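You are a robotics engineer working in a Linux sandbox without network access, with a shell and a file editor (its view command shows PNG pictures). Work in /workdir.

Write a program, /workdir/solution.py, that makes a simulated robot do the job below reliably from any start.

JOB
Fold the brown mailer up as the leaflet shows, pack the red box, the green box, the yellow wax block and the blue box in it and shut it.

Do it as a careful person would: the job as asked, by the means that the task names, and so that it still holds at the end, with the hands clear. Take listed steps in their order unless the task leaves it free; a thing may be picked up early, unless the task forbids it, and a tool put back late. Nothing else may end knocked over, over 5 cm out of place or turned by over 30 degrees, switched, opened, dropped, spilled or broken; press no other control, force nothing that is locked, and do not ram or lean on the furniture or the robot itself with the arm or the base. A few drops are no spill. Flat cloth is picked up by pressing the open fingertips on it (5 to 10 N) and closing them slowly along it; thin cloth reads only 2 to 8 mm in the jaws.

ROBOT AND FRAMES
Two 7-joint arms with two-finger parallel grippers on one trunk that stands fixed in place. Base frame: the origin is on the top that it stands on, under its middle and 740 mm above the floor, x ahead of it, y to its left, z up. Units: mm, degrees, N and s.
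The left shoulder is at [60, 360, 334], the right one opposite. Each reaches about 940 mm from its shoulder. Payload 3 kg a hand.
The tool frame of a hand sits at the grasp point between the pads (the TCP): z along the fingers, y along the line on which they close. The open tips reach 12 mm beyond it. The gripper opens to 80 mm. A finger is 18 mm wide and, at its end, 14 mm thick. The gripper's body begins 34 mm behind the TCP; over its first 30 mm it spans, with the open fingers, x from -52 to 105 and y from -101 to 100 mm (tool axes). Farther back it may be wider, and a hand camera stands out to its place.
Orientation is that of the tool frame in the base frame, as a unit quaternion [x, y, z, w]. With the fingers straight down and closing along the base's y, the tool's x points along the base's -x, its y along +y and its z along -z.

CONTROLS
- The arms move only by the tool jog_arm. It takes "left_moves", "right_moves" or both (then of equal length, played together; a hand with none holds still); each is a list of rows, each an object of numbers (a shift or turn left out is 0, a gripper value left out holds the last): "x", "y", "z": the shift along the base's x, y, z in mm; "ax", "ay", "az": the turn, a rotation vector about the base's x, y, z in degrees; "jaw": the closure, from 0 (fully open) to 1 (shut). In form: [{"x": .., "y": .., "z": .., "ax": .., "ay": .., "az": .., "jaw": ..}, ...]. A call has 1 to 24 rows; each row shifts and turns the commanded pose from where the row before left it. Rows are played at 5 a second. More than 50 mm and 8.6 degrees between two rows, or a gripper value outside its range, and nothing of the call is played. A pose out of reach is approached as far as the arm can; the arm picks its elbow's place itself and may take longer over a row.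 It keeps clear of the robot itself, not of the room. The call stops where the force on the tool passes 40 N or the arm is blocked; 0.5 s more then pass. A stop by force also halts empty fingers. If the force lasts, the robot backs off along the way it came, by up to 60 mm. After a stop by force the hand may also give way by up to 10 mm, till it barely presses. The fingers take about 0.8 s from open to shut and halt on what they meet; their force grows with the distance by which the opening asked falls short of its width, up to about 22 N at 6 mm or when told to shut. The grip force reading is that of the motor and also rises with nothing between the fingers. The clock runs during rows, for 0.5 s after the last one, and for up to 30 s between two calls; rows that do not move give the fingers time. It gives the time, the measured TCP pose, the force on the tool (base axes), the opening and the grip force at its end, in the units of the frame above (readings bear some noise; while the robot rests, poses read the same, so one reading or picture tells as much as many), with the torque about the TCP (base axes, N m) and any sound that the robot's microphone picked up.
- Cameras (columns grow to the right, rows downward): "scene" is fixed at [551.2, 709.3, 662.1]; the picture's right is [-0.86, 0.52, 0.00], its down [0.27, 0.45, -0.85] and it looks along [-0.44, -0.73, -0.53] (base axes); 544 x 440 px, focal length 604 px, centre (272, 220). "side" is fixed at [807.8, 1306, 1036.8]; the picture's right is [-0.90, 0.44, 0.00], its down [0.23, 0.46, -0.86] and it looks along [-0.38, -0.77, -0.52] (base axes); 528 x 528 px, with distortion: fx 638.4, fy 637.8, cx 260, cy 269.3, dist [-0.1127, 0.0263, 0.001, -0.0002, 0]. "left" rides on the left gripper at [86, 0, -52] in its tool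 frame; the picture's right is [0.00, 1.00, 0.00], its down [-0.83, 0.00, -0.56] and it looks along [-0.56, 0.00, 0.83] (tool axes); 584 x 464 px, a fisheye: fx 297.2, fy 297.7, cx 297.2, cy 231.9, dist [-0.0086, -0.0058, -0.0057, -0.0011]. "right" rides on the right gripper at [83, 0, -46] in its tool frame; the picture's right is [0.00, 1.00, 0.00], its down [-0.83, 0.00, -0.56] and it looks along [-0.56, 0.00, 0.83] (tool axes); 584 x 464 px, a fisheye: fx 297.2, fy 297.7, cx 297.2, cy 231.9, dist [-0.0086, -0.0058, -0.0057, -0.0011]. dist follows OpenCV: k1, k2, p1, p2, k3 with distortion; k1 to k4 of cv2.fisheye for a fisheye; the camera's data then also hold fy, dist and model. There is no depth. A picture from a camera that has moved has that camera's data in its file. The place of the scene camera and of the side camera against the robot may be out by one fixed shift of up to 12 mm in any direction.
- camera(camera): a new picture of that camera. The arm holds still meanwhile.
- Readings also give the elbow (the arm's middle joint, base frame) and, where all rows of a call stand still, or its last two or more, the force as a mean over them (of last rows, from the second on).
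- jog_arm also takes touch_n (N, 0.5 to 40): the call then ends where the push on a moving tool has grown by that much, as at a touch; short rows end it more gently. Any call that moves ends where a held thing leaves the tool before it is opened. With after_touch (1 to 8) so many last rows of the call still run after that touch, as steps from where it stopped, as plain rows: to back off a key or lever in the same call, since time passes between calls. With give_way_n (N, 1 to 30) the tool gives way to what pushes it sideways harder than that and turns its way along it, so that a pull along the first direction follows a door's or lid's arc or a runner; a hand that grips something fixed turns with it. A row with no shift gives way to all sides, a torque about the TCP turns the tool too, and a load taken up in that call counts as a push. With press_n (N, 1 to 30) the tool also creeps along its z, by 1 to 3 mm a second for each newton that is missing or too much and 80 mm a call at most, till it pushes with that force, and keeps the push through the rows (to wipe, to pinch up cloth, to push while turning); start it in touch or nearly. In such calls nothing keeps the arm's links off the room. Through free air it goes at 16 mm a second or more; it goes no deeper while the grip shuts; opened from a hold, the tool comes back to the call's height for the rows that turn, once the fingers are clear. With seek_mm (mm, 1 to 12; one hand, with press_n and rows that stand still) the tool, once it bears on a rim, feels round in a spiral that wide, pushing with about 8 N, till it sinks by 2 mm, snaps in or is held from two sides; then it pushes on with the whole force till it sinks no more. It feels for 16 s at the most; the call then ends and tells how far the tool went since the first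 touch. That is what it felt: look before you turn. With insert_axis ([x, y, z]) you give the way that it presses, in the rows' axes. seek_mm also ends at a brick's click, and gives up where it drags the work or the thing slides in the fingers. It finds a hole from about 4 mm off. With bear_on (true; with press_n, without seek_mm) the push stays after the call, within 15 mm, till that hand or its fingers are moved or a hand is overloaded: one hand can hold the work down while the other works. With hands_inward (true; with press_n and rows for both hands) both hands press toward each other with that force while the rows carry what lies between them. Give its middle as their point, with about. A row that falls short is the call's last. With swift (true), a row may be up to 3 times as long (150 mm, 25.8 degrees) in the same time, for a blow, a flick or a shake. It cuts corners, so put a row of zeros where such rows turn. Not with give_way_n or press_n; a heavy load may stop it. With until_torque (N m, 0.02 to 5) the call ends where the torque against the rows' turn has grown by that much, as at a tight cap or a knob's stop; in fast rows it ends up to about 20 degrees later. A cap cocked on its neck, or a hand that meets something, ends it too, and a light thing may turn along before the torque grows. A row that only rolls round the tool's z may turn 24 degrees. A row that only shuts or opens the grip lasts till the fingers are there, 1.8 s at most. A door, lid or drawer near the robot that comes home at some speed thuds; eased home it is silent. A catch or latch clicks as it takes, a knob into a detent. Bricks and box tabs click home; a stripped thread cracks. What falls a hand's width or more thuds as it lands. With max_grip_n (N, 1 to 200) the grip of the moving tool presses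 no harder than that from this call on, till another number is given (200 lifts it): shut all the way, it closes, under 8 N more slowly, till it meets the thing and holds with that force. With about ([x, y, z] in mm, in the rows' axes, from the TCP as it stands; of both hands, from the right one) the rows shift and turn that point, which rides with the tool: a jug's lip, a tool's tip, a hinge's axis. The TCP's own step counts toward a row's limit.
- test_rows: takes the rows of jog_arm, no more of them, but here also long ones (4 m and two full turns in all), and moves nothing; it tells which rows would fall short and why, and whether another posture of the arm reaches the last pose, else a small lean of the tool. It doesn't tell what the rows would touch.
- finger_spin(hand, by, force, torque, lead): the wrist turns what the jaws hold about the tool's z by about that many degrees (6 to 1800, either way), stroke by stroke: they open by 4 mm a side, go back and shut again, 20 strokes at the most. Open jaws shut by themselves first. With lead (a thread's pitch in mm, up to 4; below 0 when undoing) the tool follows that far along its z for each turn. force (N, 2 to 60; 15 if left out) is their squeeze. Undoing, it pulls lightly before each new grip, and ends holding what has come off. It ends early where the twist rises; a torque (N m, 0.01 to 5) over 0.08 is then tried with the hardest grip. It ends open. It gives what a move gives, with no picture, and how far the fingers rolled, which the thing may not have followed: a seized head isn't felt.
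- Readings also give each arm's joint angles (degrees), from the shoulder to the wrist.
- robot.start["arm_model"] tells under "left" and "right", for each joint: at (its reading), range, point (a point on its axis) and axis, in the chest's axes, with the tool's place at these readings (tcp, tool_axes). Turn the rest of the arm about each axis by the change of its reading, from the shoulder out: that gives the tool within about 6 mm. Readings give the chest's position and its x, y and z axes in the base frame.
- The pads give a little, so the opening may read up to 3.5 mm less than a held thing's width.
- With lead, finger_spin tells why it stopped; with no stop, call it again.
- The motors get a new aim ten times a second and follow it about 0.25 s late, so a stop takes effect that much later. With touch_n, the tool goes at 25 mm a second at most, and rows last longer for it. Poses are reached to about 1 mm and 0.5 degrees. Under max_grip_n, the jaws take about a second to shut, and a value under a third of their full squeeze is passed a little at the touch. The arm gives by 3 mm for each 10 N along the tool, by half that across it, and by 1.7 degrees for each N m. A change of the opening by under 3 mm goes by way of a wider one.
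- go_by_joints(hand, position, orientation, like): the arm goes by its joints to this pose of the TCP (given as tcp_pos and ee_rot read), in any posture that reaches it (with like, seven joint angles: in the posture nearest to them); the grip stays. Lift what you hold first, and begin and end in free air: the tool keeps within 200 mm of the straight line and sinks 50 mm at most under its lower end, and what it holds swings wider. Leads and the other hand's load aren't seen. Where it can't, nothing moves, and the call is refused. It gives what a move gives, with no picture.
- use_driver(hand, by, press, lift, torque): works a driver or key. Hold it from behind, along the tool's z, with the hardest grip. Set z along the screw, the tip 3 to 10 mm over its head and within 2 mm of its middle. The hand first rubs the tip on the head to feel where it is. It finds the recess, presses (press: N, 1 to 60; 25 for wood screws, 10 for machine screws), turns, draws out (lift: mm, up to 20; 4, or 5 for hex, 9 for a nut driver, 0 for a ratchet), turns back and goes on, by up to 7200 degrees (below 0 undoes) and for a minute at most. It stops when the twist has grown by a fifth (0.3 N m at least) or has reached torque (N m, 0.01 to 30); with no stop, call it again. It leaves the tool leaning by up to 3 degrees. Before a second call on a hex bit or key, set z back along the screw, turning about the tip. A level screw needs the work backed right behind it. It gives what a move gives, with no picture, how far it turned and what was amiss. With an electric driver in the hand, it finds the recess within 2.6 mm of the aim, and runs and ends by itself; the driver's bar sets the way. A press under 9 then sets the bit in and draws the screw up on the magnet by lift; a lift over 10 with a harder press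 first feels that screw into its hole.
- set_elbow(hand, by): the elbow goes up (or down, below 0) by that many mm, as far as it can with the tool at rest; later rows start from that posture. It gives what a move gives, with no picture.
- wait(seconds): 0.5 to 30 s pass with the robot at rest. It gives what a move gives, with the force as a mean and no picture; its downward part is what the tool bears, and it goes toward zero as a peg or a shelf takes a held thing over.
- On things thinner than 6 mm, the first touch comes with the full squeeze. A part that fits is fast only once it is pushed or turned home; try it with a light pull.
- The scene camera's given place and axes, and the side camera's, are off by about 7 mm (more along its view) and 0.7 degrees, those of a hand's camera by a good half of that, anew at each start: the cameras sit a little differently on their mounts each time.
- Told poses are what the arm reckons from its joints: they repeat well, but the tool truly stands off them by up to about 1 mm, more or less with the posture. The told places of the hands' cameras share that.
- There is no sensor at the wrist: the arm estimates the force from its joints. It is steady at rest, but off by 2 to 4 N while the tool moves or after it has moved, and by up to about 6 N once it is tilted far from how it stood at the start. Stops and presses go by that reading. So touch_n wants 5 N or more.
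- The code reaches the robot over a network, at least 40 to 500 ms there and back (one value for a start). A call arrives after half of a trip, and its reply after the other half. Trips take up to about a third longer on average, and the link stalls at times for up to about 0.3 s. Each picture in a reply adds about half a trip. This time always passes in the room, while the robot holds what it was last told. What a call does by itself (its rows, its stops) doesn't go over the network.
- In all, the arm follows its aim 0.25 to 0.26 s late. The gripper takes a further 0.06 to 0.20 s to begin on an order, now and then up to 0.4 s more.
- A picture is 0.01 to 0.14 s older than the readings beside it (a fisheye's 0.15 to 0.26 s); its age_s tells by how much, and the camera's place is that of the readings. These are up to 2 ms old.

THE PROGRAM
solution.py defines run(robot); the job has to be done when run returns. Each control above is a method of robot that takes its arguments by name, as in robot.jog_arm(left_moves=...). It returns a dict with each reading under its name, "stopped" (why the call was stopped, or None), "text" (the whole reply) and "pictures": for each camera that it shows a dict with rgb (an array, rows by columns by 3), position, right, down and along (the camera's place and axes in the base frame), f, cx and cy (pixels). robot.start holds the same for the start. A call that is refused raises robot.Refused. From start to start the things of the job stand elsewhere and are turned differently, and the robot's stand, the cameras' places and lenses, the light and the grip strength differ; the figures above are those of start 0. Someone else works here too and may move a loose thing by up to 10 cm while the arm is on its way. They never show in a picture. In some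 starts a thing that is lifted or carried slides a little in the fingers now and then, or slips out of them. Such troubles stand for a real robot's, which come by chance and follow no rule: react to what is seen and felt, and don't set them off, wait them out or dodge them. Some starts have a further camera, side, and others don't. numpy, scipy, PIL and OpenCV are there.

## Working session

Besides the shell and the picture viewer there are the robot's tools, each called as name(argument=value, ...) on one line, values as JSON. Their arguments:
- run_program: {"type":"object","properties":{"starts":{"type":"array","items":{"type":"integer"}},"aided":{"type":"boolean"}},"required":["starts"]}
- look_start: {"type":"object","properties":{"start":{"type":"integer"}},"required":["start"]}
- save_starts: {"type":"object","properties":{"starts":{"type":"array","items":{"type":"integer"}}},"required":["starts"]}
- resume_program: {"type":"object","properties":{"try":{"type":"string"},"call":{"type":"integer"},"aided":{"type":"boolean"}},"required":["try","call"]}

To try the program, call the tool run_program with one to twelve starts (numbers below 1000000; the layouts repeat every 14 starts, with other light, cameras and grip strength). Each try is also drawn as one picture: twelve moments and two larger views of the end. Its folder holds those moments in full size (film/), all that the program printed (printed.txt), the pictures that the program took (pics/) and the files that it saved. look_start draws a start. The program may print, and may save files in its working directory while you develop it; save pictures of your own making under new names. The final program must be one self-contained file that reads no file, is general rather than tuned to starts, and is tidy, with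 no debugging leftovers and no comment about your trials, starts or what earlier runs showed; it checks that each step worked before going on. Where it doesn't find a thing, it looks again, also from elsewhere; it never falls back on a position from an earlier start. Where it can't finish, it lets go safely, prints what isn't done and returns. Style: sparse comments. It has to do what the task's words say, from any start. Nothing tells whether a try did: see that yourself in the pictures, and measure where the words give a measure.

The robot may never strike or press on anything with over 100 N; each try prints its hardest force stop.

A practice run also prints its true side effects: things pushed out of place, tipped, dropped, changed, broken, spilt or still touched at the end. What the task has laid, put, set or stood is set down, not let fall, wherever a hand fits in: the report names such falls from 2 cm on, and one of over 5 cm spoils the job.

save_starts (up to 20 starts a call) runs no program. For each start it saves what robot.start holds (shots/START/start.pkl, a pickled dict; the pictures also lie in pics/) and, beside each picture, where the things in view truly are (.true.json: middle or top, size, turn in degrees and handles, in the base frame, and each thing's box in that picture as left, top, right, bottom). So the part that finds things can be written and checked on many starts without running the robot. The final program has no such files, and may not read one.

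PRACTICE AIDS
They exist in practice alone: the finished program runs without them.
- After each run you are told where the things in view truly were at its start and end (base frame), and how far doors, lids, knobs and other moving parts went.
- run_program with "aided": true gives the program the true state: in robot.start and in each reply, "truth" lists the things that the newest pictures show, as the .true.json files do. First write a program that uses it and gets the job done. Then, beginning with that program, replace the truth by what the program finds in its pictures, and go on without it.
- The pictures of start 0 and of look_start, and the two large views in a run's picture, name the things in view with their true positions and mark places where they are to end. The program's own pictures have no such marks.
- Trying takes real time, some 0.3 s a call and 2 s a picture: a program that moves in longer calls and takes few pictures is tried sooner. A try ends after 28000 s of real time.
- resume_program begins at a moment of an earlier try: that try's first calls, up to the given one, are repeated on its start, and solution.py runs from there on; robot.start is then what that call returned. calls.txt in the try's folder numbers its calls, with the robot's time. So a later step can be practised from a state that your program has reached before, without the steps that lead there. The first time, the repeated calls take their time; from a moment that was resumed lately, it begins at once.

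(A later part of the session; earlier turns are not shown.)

```bash
cd /workdir && ls -la && wc -l *.py
```

```text
total 136
drwxr-xr-x  8 agent agent  4096 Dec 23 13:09 .
drwxr-xr-x 22 root  root   4096 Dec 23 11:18 ..
drwxr-xr-x  2 agent agent  4096 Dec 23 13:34 __pycache__
-rw-r--r--  1 agent agent  1206 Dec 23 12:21 a.txt
-rw-r--r--  1 agent agent  1157 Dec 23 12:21 b.txt
-rw-r--r--  1 agent agent  1138 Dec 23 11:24 cam.py
-rw-r--r--  1 agent agent  2080 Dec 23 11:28 col.py
-rw-r--r--  1 agent agent 16175 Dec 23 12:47 core.py
-rw-r--r--  1 agent agent  5380 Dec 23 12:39 dev.py
-rw-r--r--  1 agent agent 11945 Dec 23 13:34 job.py
-rw-r--r--  1 agent agent  2182 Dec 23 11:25 kin.py
-rw-r--r--  1 agent agent  2887 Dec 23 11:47 lib.py
-rwxr-xr-x  1 agent agent   177 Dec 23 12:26 m.sh
-rw-r--r--  1 agent agent  3278 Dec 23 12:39 mock.py
-rw-r--r--  1 agent agent  3242 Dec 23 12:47 model.py
-rw-r--r--  1 agent agent   607 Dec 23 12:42 mont.py
-rw-r--r--  1 agent agent  2008 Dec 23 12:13 opt.py
drwxr-xr-x  2 agent agent  4096 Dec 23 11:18 pics
drwxr-xr-x 51 agent agent  4096 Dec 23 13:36 runs
-rw-r--r--  1 agent agent  1670 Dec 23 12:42 s_fold.py
drwxr-xr-x 30 agent agent  4096 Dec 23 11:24 shots
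-rw-r--r--  1 agent agent   764 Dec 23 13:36 solution.py
drwxr-xr-x  3 agent agent  4096 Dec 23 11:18 start0
-rw-r--r--  1 agent agent   788 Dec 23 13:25 t.py
drwxr-xr-x  2 agent agent  4096 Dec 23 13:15 v
   22 cam.py
   34 col.py
  388 core.py
   95 dev.py
  246 job.py
   43 kin.py
   47 lib.py
   50 mock.py
   74 model.py
   10 mont.py
   33 opt.py
   34 s_fold.py
   16 solution.py
   13 t.py
 1105 total
```

```bash
cd /workdir && cat core.py
```

```text
import cv2
import numpy as np
from scipy.optimize import least_squares
from scipy.spatial import cKDTree
from scipy.spatial.transform import Rotation as Rot

# Everything is reckoned in a frame in which the mailer lies on the -y side: the
# arm on that side is NEAR, the other one FAR. The arms are mirror images.
NEAR, FAR = 0, 1
FLIP = np.array([1.0, -1.0, 1.0])
UP = np.array([0.0, 0.0, 1.0])
TIP = 12.0


class Failed(Exception):
    pass


def vec(*a):
    return np.array(a, float)


def unit(a):
    return a / (np.linalg.norm(a, axis=-1, keepdims=True) + 1e-12)


def sin(a):
    return np.sin(np.radians(a))


def cos(a):
    return np.cos(np.radians(a))


def wrap(a, period=360.0):
    return (a + period / 2) % period - period / 2


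def turn(axis, angle):
    i, j = [(1, 2), (2, 0), (0, 1)][axis]
    R = np.zeros(np.shape(angle) + (3, 3))
    R[..., axis, axis] = 1
    R[..., i, i] = R[..., j, j] = cos(angle)
    R[..., j, i] = sin(angle)
    R[..., i, j] = -R[..., j, i]
    return R


def hand(heading, lean=0.0, toward=0.0):
    """Fingers down, camera toward `heading`, wrist leaning toward `toward`."""
    tilt = turn(2, toward) @ turn(1, lean) @ turn(2, -toward)
    return tilt @ turn(2, heading) @ np.diag([1.0, -1.0, -1.0])


def rotvec(R):
    return Rot.from_matrix(R).as_rotvec(degrees=True)


def mirrored(p, R):
    return p * FLIP, R * np.outer(FLIP, FLIP)


def between(start, path, step, angle):
    """Cuts a path of (position, rotation, opening) into short steps."""
    out = []
    for goal in path:
        (p, R, g), (p1, R1, g1) = start, goal
        w = rotvec(R1 @ R.T)
        n = max(1, int(np.ceil(max(np.linalg.norm(p1 - p) / step, np.linalg.norm(w) / angle,
                                   abs(g1 - g) / 20) - 1e-6)))
        for f in np.arange(1, n + 1) / n:
            out.append((p + f * (p1 - p), Rot.from_rotvec(f * w, degrees=True).as_matrix() @ R,
                        g + f * (g1 - g)))
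        start = goal
    return out


# ---------------------------------------------------------------- arm model

SHOULDER = vec(60, -360, 334)
OFFSETS = np.array([[0, 0, 0], [0, 0, 0], [0, 0, 316], [82.5, 0, 0], [-82.5, 0, 384], [0, 0, 0],
                    [-88, 0, 207]])
LOW = vec(-164, -99, -164, 6, -164, -33, -209)
HIGH = vec(164, 99, 164, 174, 164, 179, 119)
CAPSULES = [
    (0, (0, 0, -200), (0, 0, -100), 72), (0, (0, -75, 0), (0, 75, 0), 64),
    (0, (0, 0, -130), (0, -70, 0), 60), (1, (0, 70, 0), (0, 0, 130), 57),
    (1, (0, 0, 130), (0, 0, 230), 57), (2, (0, 0, -80), (82, 55, 0), 55),
    (3, (0, -60, 0), (0, 60, 0), 52), (3, (0, -55, 0), (-82, 0, 80), 55),
    (3, (-82, 0, 80), (-82, 0, 170), 57), (4, (0, 30, -200), (0, 85, -120), 35),
    (4, (0, 85, -120), (0, 85, -20), 35), (4, (0, 0, 0), (0, 80, 0), 50),
    (5, (0, 0, 0), (-88, 0, 0), 47), (5, (-88, 0, -40), (-88, 0, 60), 46),
    (6, (0, 0, -132), (0, -85, -132), 24), (6, (0, -80, -56), (0, 80, -56), 23),
    (6, (0, -72, -76), (0, 72, -76), 29), (6, (-34, 0, -60), (-34, 0, -74), 22),
    (6, (30, 0, -92), (80, 0, -70), 8), (6, (90, 0, -58), (90, 0, -58), 20)]
TRUNK = [((0, 0, 0), (0, 0, 45), 52), ((-85, 0, 110), (30, 0, 110), 30),
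         ((0, 0, 110), (-160, 0, 1020), 19), ((-150, 0, 1050), (-150, 0, 1050), 90)]
TRUNK += [((60, y, z), (60, y, z), 102) for y in (-360, 360) for z in (20, 70, 110)]


class Bench:
    """The bench is free up to the line x = ahead + skew * y."""
    ahead, skew = 400.0, 0.0


def beads(a, b, r):
    n = int(np.ceil(np.linalg.norm(np.subtract(b, a)) / (0.8 * r))) + 1
    return [(*c, r) for c in np.linspace(a, b, n)]


BALLS = np.array([(link, *b) for link, *c in CAPSULES for b in beads(*c)])
BALL_LINK, BALL_R = BALLS[:, 0].astype(int), BALLS[:, 4]
TRUNK_BALLS = np.array([b for c in TRUNK for b in beads(*c)])


def links(q):
    """Origins and axes of the near arm's links; the last is the tool frame."""
    p, R = SHOULDER + np.zeros((len(q), 3)), np.eye(3)
    ps, Rs = [], []
    for i in range(7):
        p = p + R @ OFFSETS[i]
        R = R @ turn(1 if i % 2 else 2, q[:, i])
        ps.append(p)
        Rs.append(R)
    return np.stack(ps, 1), np.stack(Rs, 1)


def tool_pose(arm, q):
    ps, Rs = links(q[None])
    return mirrored(ps[0, 6], Rs[0, 6]) if arm == FAR else (ps[0, 6], Rs[0, 6])


def solve(arm, p, R, q, rounds):
    """Least-motion inverse kinematics from each of the postures q."""
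    if arm == FAR:
        p, R = mirrored(p, R)
    for k in range(rounds + 1):
        ps, Rs = links(q)
        e = np.c_[(p - ps[:, 6]) / 300, np.radians(rotvec(R @ Rs[:, 6].transpose(0, 2, 1)))]
        done = np.abs(e).max(1) < 1e-3
        if k == rounds or done.all():
            return q, done
        axes = np.stack([Rs[:, i, :, 1 if i % 2 else 2] for i in range(7)], 1)
        Jt = np.concatenate([np.cross(axes, ps[:, 6:] - ps) / 300, axes], 2)
        gram = Jt.transpose(0, 2, 1) @ Jt + 1e-3 * np.eye(6)
        dq = np.degrees(Jt @ np.linalg.solve(gram, e[..., None]))[..., 0]
        q = np.clip(q + dq / np.maximum(1, np.abs(dq).max(1, keepdims=True) / 25), LOW, HIGH)


def body(arm, q, gap):
    """Balls that cover the arm, the four on the fingers last."""
    ps, Rs = links(q)
    fingers = [(0, s * (gap / 2 + y), z) for s in (-1, 1) for y, z in ((6, 2), (15, -22))]
    link = np.r_[BALL_LINK, [6] * 4]
    c = ps[:, link] + (Rs[:, link] @ np.r_[BALLS[:, 1:4], fingers][..., None])[..., 0]
    return c * FLIP if arm == FAR else c, np.r_[BALL_R, [11] * 4], link


def gap_between(c, r, c2, r2):
    d2 = (c ** 2).sum(-1)[..., None] + (c2 ** 2).sum(-1)[..., None, :] - 2 * c @ np.swapaxes(c2, -1, -2)
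    return (np.sqrt(np.maximum(d2, 0)) - r[:, None] - r2).min((-1, -2))


def clearance(arm, q, gap, others=None, things=None):
    """Least distance from the robot, the bounds of the work space and the things."""
    c, r, link = body(arm, q, gap)
    outer, inner = link >= 5, link <= 1
    d = np.minimum(gap_between(c[:, link >= 2], r[link >= 2], TRUNK_BALLS[:, :3], TRUNK_BALLS[:, 3]),
                   gap_between(c[:, link >= 4], r[link >= 4], c[:, inner], r[inner]))
    if others is not None:
        d = np.minimum(d, gap_between(c, r, *others))
    x, y, z = c.transpose(2, 0, 1)
    room = np.minimum.reduce([(Bench.ahead + Bench.skew * np.clip(y, -330, 130) + 0.72 * z - x) * 0.8, (230 + 0.72 * z + x) * 0.81, max(690, Bench.ahead + 240) - x,
                              800 - np.abs(y), np.maximum(700 - z, 330 - np.abs(x - 100))])
    d = np.minimum(d, (room - r).min(1) + 10)
    d = np.minimum(d, (z - r)[:, (link >= 2) & (link < 6)].min(1) - 30)
    if things is not None:
        near = things.query(c[:, link >= 3], distance_upper_bound=120)[0] - r[link >= 3]
        d = np.minimum.reduce([d, near.min(1), (z - r)[:, outer].min(1) - 25])
    return d


def swivel(q):
    """How far the elbow is swung out of the upright plane."""
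    return np.degrees(np.arcsin(np.abs(links(q)[1][:, 3, 2, 1])))


def postures(arm, path, others=None, things=None, hint=None):
    """Ways for the arm to follow the path, the best first: (room, joint angles)."""
    x, y, _ = path[0][0] * (FLIP if arm == FAR else 1) - SHOULDER
    seeds = vec(*[(np.degrees(np.arctan2(y, x)) - swing, 15 + abs(swing) / 4, swing, 135, twist, 40, roll)
                  for swing in (-75, -50, -25, 0, 25, 50, 75) for twist in (-50, 0, 50)
                  for roll in (-150, -45, 60)])
    q, ok = solve(arm, *path[0][:2], seeds, 25)
    q = q[ok & (swivel(q) < 45) & (links(q)[0][:, 3, 2] > 480)]
    q = q[np.sort(np.unique(np.round(q / 12), axis=0, return_index=True)[1])]
    room, trail = np.full(len(q), 30.0), q[:, None]
    for p, R, g in path[:1] + between(path[0], path[1:], 40, 15):
        if len(q):
            q1, ok = solve(arm, p, R, q, 6)
            ok &= np.abs(q1 - q).max(1) < 40
            slack = (np.minimum(q1 - LOW, HIGH - q1) * vec(2, 2, 2, 4, 2, 2, 2)).min(1)
            room = np.minimum.reduce([room, slack, clearance(arm, q1, g, others)])
            if things is not None and trail.shape[1] == 1:
                c, r, link = body(arm, q1, g)
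                upper = (link >= 3) & (link <= 4)
                near = things.query(c[:, upper], distance_upper_bound=100)[0] - r[upper]
                room = np.minimum(room, near.min(1))
            q, room, trail = q1[ok], room[ok], np.concatenate([trail, q1[:, None]], 1)[ok]
    if not len(q):
        return []
    merit = room - 0.15 * (swivel(trail[:, 0]) + swivel(q)) - 0.01 * np.abs(np.diff(trail, axis=1)).sum((1, 2))
    if hint is not None:
        merit -= 0.02 * np.abs(trail[:, 0] - hint).max(1)
    return [(room[i], trail[i]) for i in np.argsort(-merit)]


def route(arm, q0, q1, gap, others, things, margin=24):
    """Postures that lead from q0 to q1 on straight lines in joint space."""
    ends = clearance(arm, np.array([q0, q1]), gap, others, things)

    def free(a, b):
        q = np.linspace(a, b, int(np.abs(b - a).max() / 2.5) + 2)
        need = np.minimum(margin, np.minimum(ends[0] - 3 + 0.6 * np.abs(q - q0).max(1),
                                             ends[1] - 3 + 0.6 * np.abs(q - q1).max(1)))
        p = links(q)[0][:, 6]
        if (np.linalg.norm(p - np.linspace(p[0], p[-1], len(p)), axis=1).max() > 170
                or p[:, 2].min() < min(p[0, 2], p[-1, 2]) - 40):
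            return False
        return all((clearance(arm, q[k::4], gap, others, things) >= need[k::4]).all()
                   for k in range(min(4, len(q))))

    if free(q0, q1):
        return [q1]
    rng = np.random.default_rng(1)
    trees = [[q0]], [[q1]]
    for k in range(500):
        via = q0 + rng.uniform(-0.1, 1.1) * (q1 - q0) + rng.normal(0, rng.uniform(5, 20 + k / 6), 7)
        via = np.clip(via - vec(0, 8, 0, 8, 0, 0, 0), LOW + 6, HIGH - 6)
        if (abs(via[1]) > 50 or swivel(via[None])[0] > 35
                or clearance(arm, via[None], gap, others, things)[0] < 28):
            continue
        joined = []
        for tree in trees:
            nearest = min(tree, key=lambda way: np.abs(way[-1] - via).max())
            for way in tree[:1] + [nearest] * (len(nearest) > 1):
                if free(way[-1], via):
                    tree.append(way + [via])
                    joined.append(way)
                    break
        if len(joined) == 2:
            return joined[0][1:] + [via] + joined[1][::-1]
    return route(arm, q0, q1, gap, others, things, margin / 2) if margin > 6 else None


# ---------------------------------------------------------------- the robot

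class Arms:
    def __init__(self, robot, mirror):
        self.robot, self.reading = robot, robot.start
        self.names = ("left", "right") if mirror else ("right", "left")
        self.flip = FLIP if mirror else np.ones(3)
        self.aim = [(*self.pose(a), self.gap(a)) for a in (NEAR, FAR)]
        self.things, self.pressing, self.heard = None, {}, ""

    def read(self, arm, what):
        return np.array(self.reading[f"{self.names[arm]}_{what}"], float)

    def convert(self, p, R):
        return p * self.flip, R * np.outer(self.flip, self.flip)

    def pose(self, arm):
        return self.convert(self.read(arm, "tcp_pos"), Rot.from_quat(self.read(arm, "ee_rot")).as_matrix())

    def joints(self, arm):
        return self.read(arm, "joint angles")

    def gap(self, arm):
        return float(self.read(arm, "finger_gap"))

    def force(self, arm):
        return self.read(arm, "ft_force") * self.flip

    def balls(self, arm):
        c, r, _ = body(arm, self.joints(arm)[None], self.gap(arm))
        return c[0], r

    def halted(self):
        self.aim = [(*self.pose(arm), self.aim[arm][2]) for arm in (NEAR, FAR)]

    def wait(self, seconds):
        self.reading = self.robot.wait(seconds=seconds)

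    def jog(self, arm, steps, **options):
        rows = []
        for p, R, g in steps:
            shift, swing = self.convert(p - self.aim[arm][0], R @ self.aim[arm][1].T)
            values = [*shift, *rotvec(swing), np.clip(1 - g / 80, 0, 1)]
            rows.append(dict(zip(("x", "y", "z", "ax", "ay", "az", "jaw"), map(float, values))))
            self.aim[arm] = p, R, g
        self.reading = self.robot.jog_arm(**{self.names[arm] + "_moves": rows}, **options)
        self.heard += self.reading["text"]
        why = self.reading["stopped"]
        if why:
            self.halted()
        elif "out of reach" in self.reading["text"]:
            if np.linalg.norm(self.pose(arm)[0] - p) > 25:
                why = "fell short"
            self.aim[arm] = (*self.pose(arm), g)
        return why

    def move(self, arm, path, speed=100.0, spin=40.0, jolts=0, **options):
        """Follows the path in straight lines, going on after so many jolts; False if a touch ended it."""
        while path:
            path = between(self.aim[arm], path, speed / 5, spin / 5)
            why = self.jog(arm, path[:24], **options)
            if not why:
                path = path[24:]
                continue
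            if "as was asked" in why:
                return False
            if "force" not in why or jolts == 0:
                raise Failed(f"the {self.names[arm]} arm {why}")
            if 1 - arm in self.pressing:
                self.press(1 - arm, self.pressing[1 - arm])
            jolts -= 1
            path = path[np.argmin([np.linalg.norm(p - self.aim[arm][0]) for p, _, _ in path[:24]]):]
        return True

    def press(self, arm, force):
        for _ in range(3):
            why = self.jog(arm, [self.aim[arm]] * 7, press_n=force, bear_on=True, insert_axis=[0, 0, -1])
            self.aim[arm] = (*self.pose(arm), self.aim[arm][2])
            if not why:
                self.pressing[arm] = force
                return
        raise Failed(f"the {self.names[arm]} arm {why}")

    def shift(self, arm, by, gap=None, **options):
        p, R, g = self.aim[arm]
        return self.move(arm, [(p + by, R, g if gap is None else gap)], **options)

    def swing(self, arm, q):
        """Goes to the posture by the joints; a last stretch that they refuse is jogged."""
        line = np.linspace(self.joints(arm), q, 17)
        poses = [(*tool_pose(arm, via), self.aim[arm][2]) for via in line]
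        for k in (16, 14, 12, 8, 0):
            position, axes = self.convert(*poses[k][:2])
            try:
                self.reading = self.robot.go_by_joints(
                    hand=self.names[arm], position=position.tolist(),
                    orientation=Rot.from_matrix(axes).as_quat().tolist(), like=line[k].tolist())
            except self.robot.Refused:
                continue
            self.aim[arm] = poses[k]
            if self.reading["stopped"]:
                self.halted()
                raise Failed(f"the {self.names[arm]} arm {self.reading['stopped']}")
            break
        self.move(arm, poses[k + 1:], speed=200)

    def go(self, arm, q):
        way = route(arm, self.joints(arm), q, self.gap(arm), self.balls(1 - arm), self.things)
        for via in way or []:
            self.swing(arm, via)
        return way is not None

    def approach(self, arm, *paths):
        """Brings the hand to the start of the first path that leaves the arm room, and returns it."""
        options = []
        for path in paths:
            ways = postures(arm, path, self.balls(1 - arm), self.things, self.joints(arm))
            options += [(room - 3 * rank, trail[0], path) for rank, (room, trail) in enumerate(ways[:3]) if room > 0]
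            if ways and ways[0][0] > 15:
                break
        for _, q, path in sorted(options, key=lambda option: -option[0])[:4]:
            if self.go(arm, q):
                if abs(self.aim[arm][2] - path[0][2]) > 1:
                    self.move(arm, path[:1])
                return path
        raise Failed(f"the {self.names[arm]} arm finds no free way")

    def picture(self, camera):
        name = camera if isinstance(camera, str) else self.names[camera]
        return self.framed(self.robot.camera(camera=name)["pictures"][name])

    def framed(self, picture):
        return {**picture, **{k: np.array(picture[k]) * self.flip for k in ("position", "right", "down", "along")}}
```

```bash
cd /workdir && cat model.py && cat job.py
```

```text
from core import *


# ---------------------------------------------------------------- the mailer

# The blank in its own frame: u across, v toward the lid, z up; sides are +1 and -1.
# Each panel has its parent, a point on its crease, the way it points and its outline.
CARD = 3.0
HALF_U, HALF_V = 102.5, 63.5


def symmetric(half):
    return half + [(-u, v) for u, v in half[::-1]]


PANELS = {
    "floor": (None, (0, 0), (0, 1), symmetric([(102.5, -63.5), (102.5, 63.5)])),
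    "front": ("floor", (0, -63.5), (0, -1), symmetric([(99.5, -126), (99.5, -63.5)])),
    "back": ("floor", (0, 63.5), (0, 1), symmetric([(99.5, 63.5), (99.5, 126.5)])),
    "lid": ("back", (0, 126.5), (0, 1), symmetric([(92, 126.5), (92, 250)])),
    "tuck": ("lid", (0, 250), (0, 1), symmetric([(87, 250), (87, 287), (81, 301), (67, 307)]))}
for s in (1, -1):
    for name, parent, u0, outline in [
            ("front ear", "front", 99.5, [(99.5, -124), (134, -122), (159.5, -109), (159.5, -67), (99.5, -67)]),
            ("back ear", "back", 99.5, [(99.5, 67), (159.5, 67), (159.5, 109), (134, 122), (99.5, 124)]),
            ("outer", "floor", 102.5, [(102.5, -64.5), (166, -64.5), (166, 64.5), (102.5, 64.5)]),
            ("rim", ("outer", s), 166, [(166, -61), (173, -61), (173, 61), (166, 61)]),
            ("inner", ("rim", s), 173, [(173, -61), (234.5, -58), (234.5, 58), (173, 61)]),
            ("wing", "lid", 92, [(92, 128), (104, 131), (118, 139), (129, 152), (140, 172), (146, 190),
                                 (146, 224), (92, 242)])]:
        PANELS[name, s] = (parent, (s * u0, 0), (s, 0), [(s * u, v) for u, v in outline[::s]])


class Mailer:
    def __init__(self, x, y, yaw, angles=()):
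        self.place = vec(x, y, yaw)
        self.angles = {**dict.fromkeys(PANELS, 0.0), **dict(angles)}

    def at(self, *p):
        return vec(*self.place[:2], 0) + turn(2, self.place[2]) @ vec(*p)

    def local(self, p):
        return (p - vec(*self.place[:2], 0)) @ turn(2, self.place[2])

    def path(self, path):
        return [(self.at(*p), turn(2, self.place[2]) @ R, g) for p, R, g in path]

    def frames(self):
        """For each panel, the turn and shift that take the flat blank's points to it."""
        out = {None: (turn(2, self.place[2]), vec(*self.place[:2], CARD / 2))}
        for name, (parent, crease, (du, dv), _) in PANELS.items():
            R, t = out[parent]
            fold = turn(0, dv * self.angles[name]) if dv else turn(1, -du * self.angles[name])
            c = vec(*crease, 0)
            out[name] = R @ fold, t + R @ (c - fold @ c)
        return out

    def point(self, panel, u, v):
        R, t = self.frames()[panel]
        return t + R @ vec(u, v, 0)

    def cloud(self, names=PANELS):
        frames = self.frames()
        return np.concatenate([GRIDS[n] @ frames[n][0].T + frames[n][1] for n in names])


def grid(outline, step=8.0):
    ring = np.array(outline, np.float32)
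    us, vs = (np.linspace(a, b, int((b - a) / step) + 2) for a, b in zip(ring.min(0), ring.max(0)))
    return np.array([(u, v, 0) for u in us for v in vs
                     if cv2.pointPolygonTest(ring, (float(u), float(v)), True) > -1])


GRIDS = {name: grid(panel[3]) for name, panel in PANELS.items()}
from model import *

LOG = lambda *a: None


def lowest(R, gap):
    """How far the fingertips reach below the TCP."""
    return -R[2, 2] * TIP + abs(R[2, 0]) * 9 + abs(R[2, 1]) * (gap / 2 + 8)


def heading(a):
    return vec(cos(a), sin(a), 0)


def flap_path(crease, out, length, table, gap, camera=0):
    """Poses that carry a flap on the fingers' flank; rows are angle, lean, overlap and squeeze."""
    o, path = heading(out), []
    for angle, lean, overlap, squeeze in table:
        def ray(a):
            return cos(a) * o + sin(a) * UP
        edge = crease + (length - squeeze) * ray(angle) + CARD / 2 * ray(angle - 90)
        corner = edge - overlap * ray(max(angle, 90 - lean))
        path.append((corner + TIP * ray(90 - lean) + 9 * ray(-lean), hand(out + camera, lean, out), gap))
    return path


def raised(pose, by):
    return pose[0] + by * UP, pose[1], pose[2]


def backed(pose, by):
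    return pose[0] - by * pose[1][:, 2], pose[1], pose[2]


def moved(path, by):
    return [(p + by, R, g) for p, R, g in path]


def resting(u, v, z, R, gap):
    return vec(u, v, z + lowest(R, gap)), R, gap


LIFT = [(0, 0, -0.7, 0), (0, 0, 0.6, 6), (10, 0, 0, 7), (20, 0, 0, 7.5), (30, 0, 0, 7.5), (40, 0, 0, 7), (50, 0, 0, 6.5)]
WALL = [(12, 25, 4, -12), (12, 25, 4, 4), (28, 28, 10, 6), (45, 28, 14, 5), (60, 26, 14, 4), (75, 24, 13, 2),
        (90, 24, 11, 0), (105, 27, 10, 0), (120, 30, 9, 0), (130, 30, 9, 0), (139, 30, 9, 0)]
LID_LIFT = [(0, 0, -0.7, 0), (0, 0, 0.6, 5), (4, 0, 0, 5.5), (10, 0, 0, 6), (20, 0, 0, 6), (30, 4, 0, 6),
            (40, 9, 0, 7), (50, 14, 0, 8)]
FLAP_LIFT = [(0, 0, -0.7, 0), (0, 0, 0.6, 5), (6, 0, 0, 5), (14, 0, 0, 5), (24, 0, 0, 5), (36, 0, 0, 5), (48, 0, 0, 5)]
LID_PUSH = [(3.8, 265, 45), (4.2, 218, 45), (15, 214, 48), (30, 212, 50), (45, 212, 50), (60, 212, 52), (75, 213, 56),
            (90, 213, 60), (102, 213, 64)]
BACK_PUSH = [(90, 212, 64), (78, 212, 64), (73, 139, 64), (65, 91, 64), (57, 62, 63), (57, 55, 62), (75, 55, 60),
             (95, 55, 60), (115, 55, 60), (135.5, 55, 60)]
LID_LEAVE = [(91, 62, 60), (78, 122, 64), (72, 215, 64), (66, 285, 50)]
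SLIP = 0.35


def poke(u, angle, radius, lean, gap):
    """The fingertips behind the back wall and lid, camera toward the front."""
    R = hand(-90, lean, 90)
    return vec(u, HALF_V + radius * cos(angle), radius * sin(angle)) - R @ vec(9, 0, TIP), R, gap


def ear_path(end, side):
    """One finger of the open hand sweeps an ear round; rows are angle, radius, height, turn, lean and its way."""
    e, path = (1 if end == "back" else -1), []
    for angle, radius, height, camera, lean, gap in EAR_BACK if end == "back" else EAR_FRONT:
        H, n = hand(camera, lean, camera), heading(-e * (angle + 90))
        tip = vec(99.5, e * HALF_V, height) + radius * heading(-e * angle)
        tip -= n * (CARD / 2 + 9 * abs(n @ H[:, 0]) + 6 * abs(n @ H[:, 1]))
        path.append((tip - (6 + gap / 2) * H[:, 1] - TIP * H[:, 2], H, gap))
    return sided(path, side)


def sided(path, side):
    """A path on the +u side, mirrored for the other one."""
    m = vec(side, 1, 1)
    return [(p * m, R * np.outer(m, vec(1, side, 1)), g) for p, R, g in path]


def roll_path(side, table):
    """The inner finger rolls the side flap over; rows are the two bends, where it bears, lean and opening."""
    path = []
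    for outer, bend, reach, lean, gap in table:
        angles = {("outer", side): outer, ("rim", side): bend / 2, ("inner", side): bend / 2}
        R, t = Mailer(0, 0, 0, angles).frames()["inner", side]
        H = turn(0, np.interp(outer + bend, (120, 180), (0, ROLL_LEAN))) @ hand(-90, lean, 90 - 90 * side)
        outward = H[:, 1] * np.sign(side * H[0, 1])
        if outer + bend + lean < 90:
            corner = t + R @ vec(side * 234.5, ROLL_V, -CARD / 2) + (61.5 - reach) * H[:, 2]
        else:
            corner = t + R @ vec(side * (173 + reach), ROLL_V, -CARD / 2)
        thick = 13 * (outer + bend + lean < 180)
        path.append((corner + (thick + gap / 2) * outward - TIP * H[:, 2], H, gap))
    return path


EAR_FRONT = [(a, 43, 30, -90, 0, 60) for a in (-20, 10, 40, 70, 95, 120, 138)]
EAR_BACK = [(-22, 62, 18, 0, 27, 0), (0, 56, 18, 0, 27, 0), (25, 54, 18, -25, 22, 0), (50, 50, 23, -55, 16, 0),
            (75, 48, 32, -80, 9, 10), (100, 46, 34, -90, 8, 30), (125, 44, 34, -90, 8, 50), (145, 42, 34, -90, 8, 60)]
ROLL_V, ROLL_LEAN = 0, 15
ROLL = [(2, 24, 46, 16, 48), (14, 38, 42, 18, 48), (36, 42, 41, 16, 48), (58, 42, 41, 12, 48), (76, 44, 42, 6, 48),
        (90, 55, 44, 0, 48), (91, 88, 46, 0, 48), (90, 105, 34, 0, 44), (90, 125, 35, 0, 37), (90, 145, 38, 0, 30),
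        (90, 165, 41, 0, 20), (90, 180, 42, 0, 10)]


class Job:
    def __init__(self, arms):
        self.arms, self.box = arms, None

    def reach(self, arm, path, height=90, slow=4):
        """Comes down to the first pose of a path that is given in the mailer's frame."""
        path = self.box.path(path)
        self.arms.things = cKDTree(self.box.cloud())
        self.arms.approach(arm, [raised(path[0], height)] + path)
        self.arms.move(arm, [raised(path[0], slow + 6), raised(path[0], slow)], speed=150)
        self.arms.move(arm, path[:1], speed=7, jolts=2)
        return path

    def hold(self, arm, u, v, R, gap, force=14):
        self.reach(arm, [resting(u, v, CARD - 1.5, R, gap)], slow=5)
        self.arms.press(arm, force)

    def let_go(self, arm, by=120):
        self.arms.move(arm, [raised(self.arms.aim[arm], by)], speed=150)
        if self.arms.pressing.pop(arm, None):
            self.arms.aim[arm] = (*self.arms.pose(arm), self.arms.aim[arm][2])

    def crease(self, arm, path, out):
        """Feels for the bench and a flap's edge, lifts the flap by that edge and lets it spring back."""
        o = turn(2, self.box.place[2]) @ heading(out)
        path = self.reach(arm, moved(path[:1], 8 * heading(out) + 3 * UP) + path, slow=2)[1:]
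        self.arms.shift(arm, -10 * UP, speed=7, jolts=2, touch_n=6)
        path = moved(path, UP * (self.arms.pose(arm)[0][2] + 0.9 - path[0][0][2]))
        if self.arms.move(arm, moved(path[:1], 8 * o) + moved(path[:1], -8 * o), speed=7, jolts=2, touch_n=5):
            raise Failed("an edge of the mailer wasn't felt")
        path = moved(path, o * ((self.arms.pose(arm)[0] - path[0][0]) @ o))
        self.show(arm,'edge')
        self.arms.move(arm, [raised(path[0], -1.3), path[1]], speed=8, jolts=2)
        self.arms.move(arm, path[2:], speed=20, jolts=3)
        self.arms.wait(2)
        self.look("lifted");self.show(arm)
        self.arms.shift(arm, 50 * o + 5 * UP)
        self.look("rest")

    def drag(self, x, y, near=10.0):
        """Slides the mailer over the bench under the fingertips, which slip as they go."""
        for _ in range(8):
            shift = vec(x, y, 0) - self.box.at(0, 0, 0)
            if np.linalg.norm(shift) < near:
                return
            shift = unit(shift) * min(130, np.linalg.norm(shift) * (1 + SLIP))
            ahead, strokes = -np.sign(sin(self.box.place[2])), []
            if self.box.angles["back"] > 15:
                spots = [(u, 40, hand(-90, 10, 90)) for u in (0, -12, -24)]
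            else:
                spots = [(0, 115 if ahead > 0 else v, hand(a - self.box.place[2], 10, 40 - self.box.place[2]))
                         for v in (0, -35) for a in (40, 220)]
            for u, v, R in spots:
                p, R, g = self.box.path([resting(u, v, CARD - 2.5, R, 80)])[0]
                strokes.append([(p + 100 * UP, R, g), (p, R, g), (p + shift, R, g), (p + shift + 100 * UP, R, g)])
            self.arms.things = cKDTree(self.box.cloud())
            path = self.arms.approach(FAR, *strokes)
            self.arms.move(FAR, [raised(path[1], 12), raised(path[1], 6)], speed=200)
            self.arms.move(FAR, path[1:2], speed=7, jolts=2)
            self.arms.move(FAR, path[2:3], speed=16, jolts=8)
            self.arms.move(FAR, path[3:], speed=200)
            self.look()
        raise Failed("the mailer doesn't slide into place")

    def pinch(self, panel, u, v, gap=80):
        """The two poses, in the mailer's frame, that take a panel by its free edge."""
        R, t = Mailer(0, 0, 0, self.box.angles).frames()[panel]
        normal = np.degrees(np.arctan2(R[1, 2], R[0, 2]))
        return [(t + R @ vec(u, v, 0), hand(normal + side), gap) for side in (90, -90)]

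    def steer(self, arm, u, cameras, places):
        """Pinches the front wall, which sets it upright, and slides the mailer through the places."""
        self.arms.things = cKDTree(self.box.cloud())
        now, upright = self.box.local(self.box.point("front", u, -112)), vec(u, -HALF_V, 50)
        path = self.arms.approach(arm, *[
            self.box.path([(now + 60 * UP, hand(a), 50), (now, hand(a), 50), (upright, hand(a), 0)])
            + [Mailer(*place).path([(upright, hand(a), 0)])[0] for place in places] for a in cameras])
        self.arms.move(arm, path[1:3] + path[2:3])
        if self.arms.gap(arm) < 0.5:
            raise Failed("the mailer wasn't gripped")
        self.arms.move(arm, path[3:], speed=70, spin=35, jolts=2)

    def release(self, arm, by=70):
        self.arms.move(arm, [(*self.arms.aim[arm][:2], 80)] * 2)
        self.let_go(arm, by)

    def back_wall(self):
        self.hold(FAR, -15, -40, hand(-90, 12, -90), 80, 18)
        self.crease(NEAR, flap_path(vec(-25, HALF_V, CARD / 2), 90, 243.5, LID_LIFT, 40, 180), 90)
        path = self.box.path([poke(-25, *row, 40) for row in LID_PUSH])
        self.arms.move(NEAR, [raised(path[0], 60), path[0]])
        self.arms.move(NEAR, path[1:], speed=70, jolts=3)
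        self.arms.wait(5)
        self.look("up")
        self.arms.move(NEAR, self.box.path([poke(-25, *row, 40) for row in BACK_PUSH]), speed=45, jolts=3)
        self.arms.wait(15)
        self.look("bent");self.show(NEAR);self.show(FAR)
        self.arms.move(NEAR, self.box.path([poke(-25, *row, 40) for row in LID_LEAVE]))
        self.let_go(FAR)
        self.look("rest")
        self.park(NEAR)

    def park(self, arm):
        self.arms.things = cKDTree(self.box.cloud())
        self.arms.approach(arm, [(vec(360, 580 if arm == FAR else -580, 300), hand(180), 80)])

    def front_wall(self):
        self.hold(FAR, 80, 10, hand(-90, 12, 90), 80, 20)
        crease = vec(0, -HALF_V, CARD / 2)
        self.crease(NEAR, flap_path(crease, -90, 62.5, LIFT, 70, 180), -90)
        path = self.box.path(flap_path(crease - vec(56, 0, 0), -90, 62.5, WALL, 70, 180))
        self.arms.move(NEAR, [raised(path[0], 15)])
        self.arms.move(NEAR, path, speed=35, jolts=3)
        self.arms.wait(15)
        self.look("bent");self.show(NEAR);self.show(FAR)
        self.arms.move(NEAR, path[-2:4:-1], speed=80)
        self.let_go(NEAR)
        self.let_go(FAR)

    def ear(self, arm, end, side):
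        path = self.box.path(ear_path(end, side))
        self.arms.things = cKDTree(self.box.cloud())
        if end == "back":
            path = moved(path[:1], 30 * side * heading(self.box.place[2])) + path
        self.arms.approach(arm, [raised(path[0], 50)] + path)
        self.arms.move(arm, path, speed=60, jolts=2)
        self.arms.wait(5)
        self.look("bent");self.show(arm)
        self.arms.move(arm, path[-2:2:-1] + [raised(path[3], 70)], speed=100)
        self.look("rest")

    def side_wall(self, arm, side):
        out = 90 - 90 * side
        self.crease(arm, flap_path(vec(side * HALF_U, -34, CARD / 2), out, 134, FLAP_LIFT, 0, 180), out)
        path = self.box.path(roll_path(side, ROLL))
        first = moved(path[:1], self.box.at(side * 15, 0, 0) - self.box.at(0, 0, 0))[0]
        self.arms.approach(arm, [raised(first, 30)] + path)
        self.arms.move(arm, [first])
        for row, pose in zip(ROLL, path):
            self.arms.move(arm, [pose], speed=40, jolts=2)
            self.look(str(row) + str(self.arms.force(arm)) + str(self.arms.gap(arm)))
```

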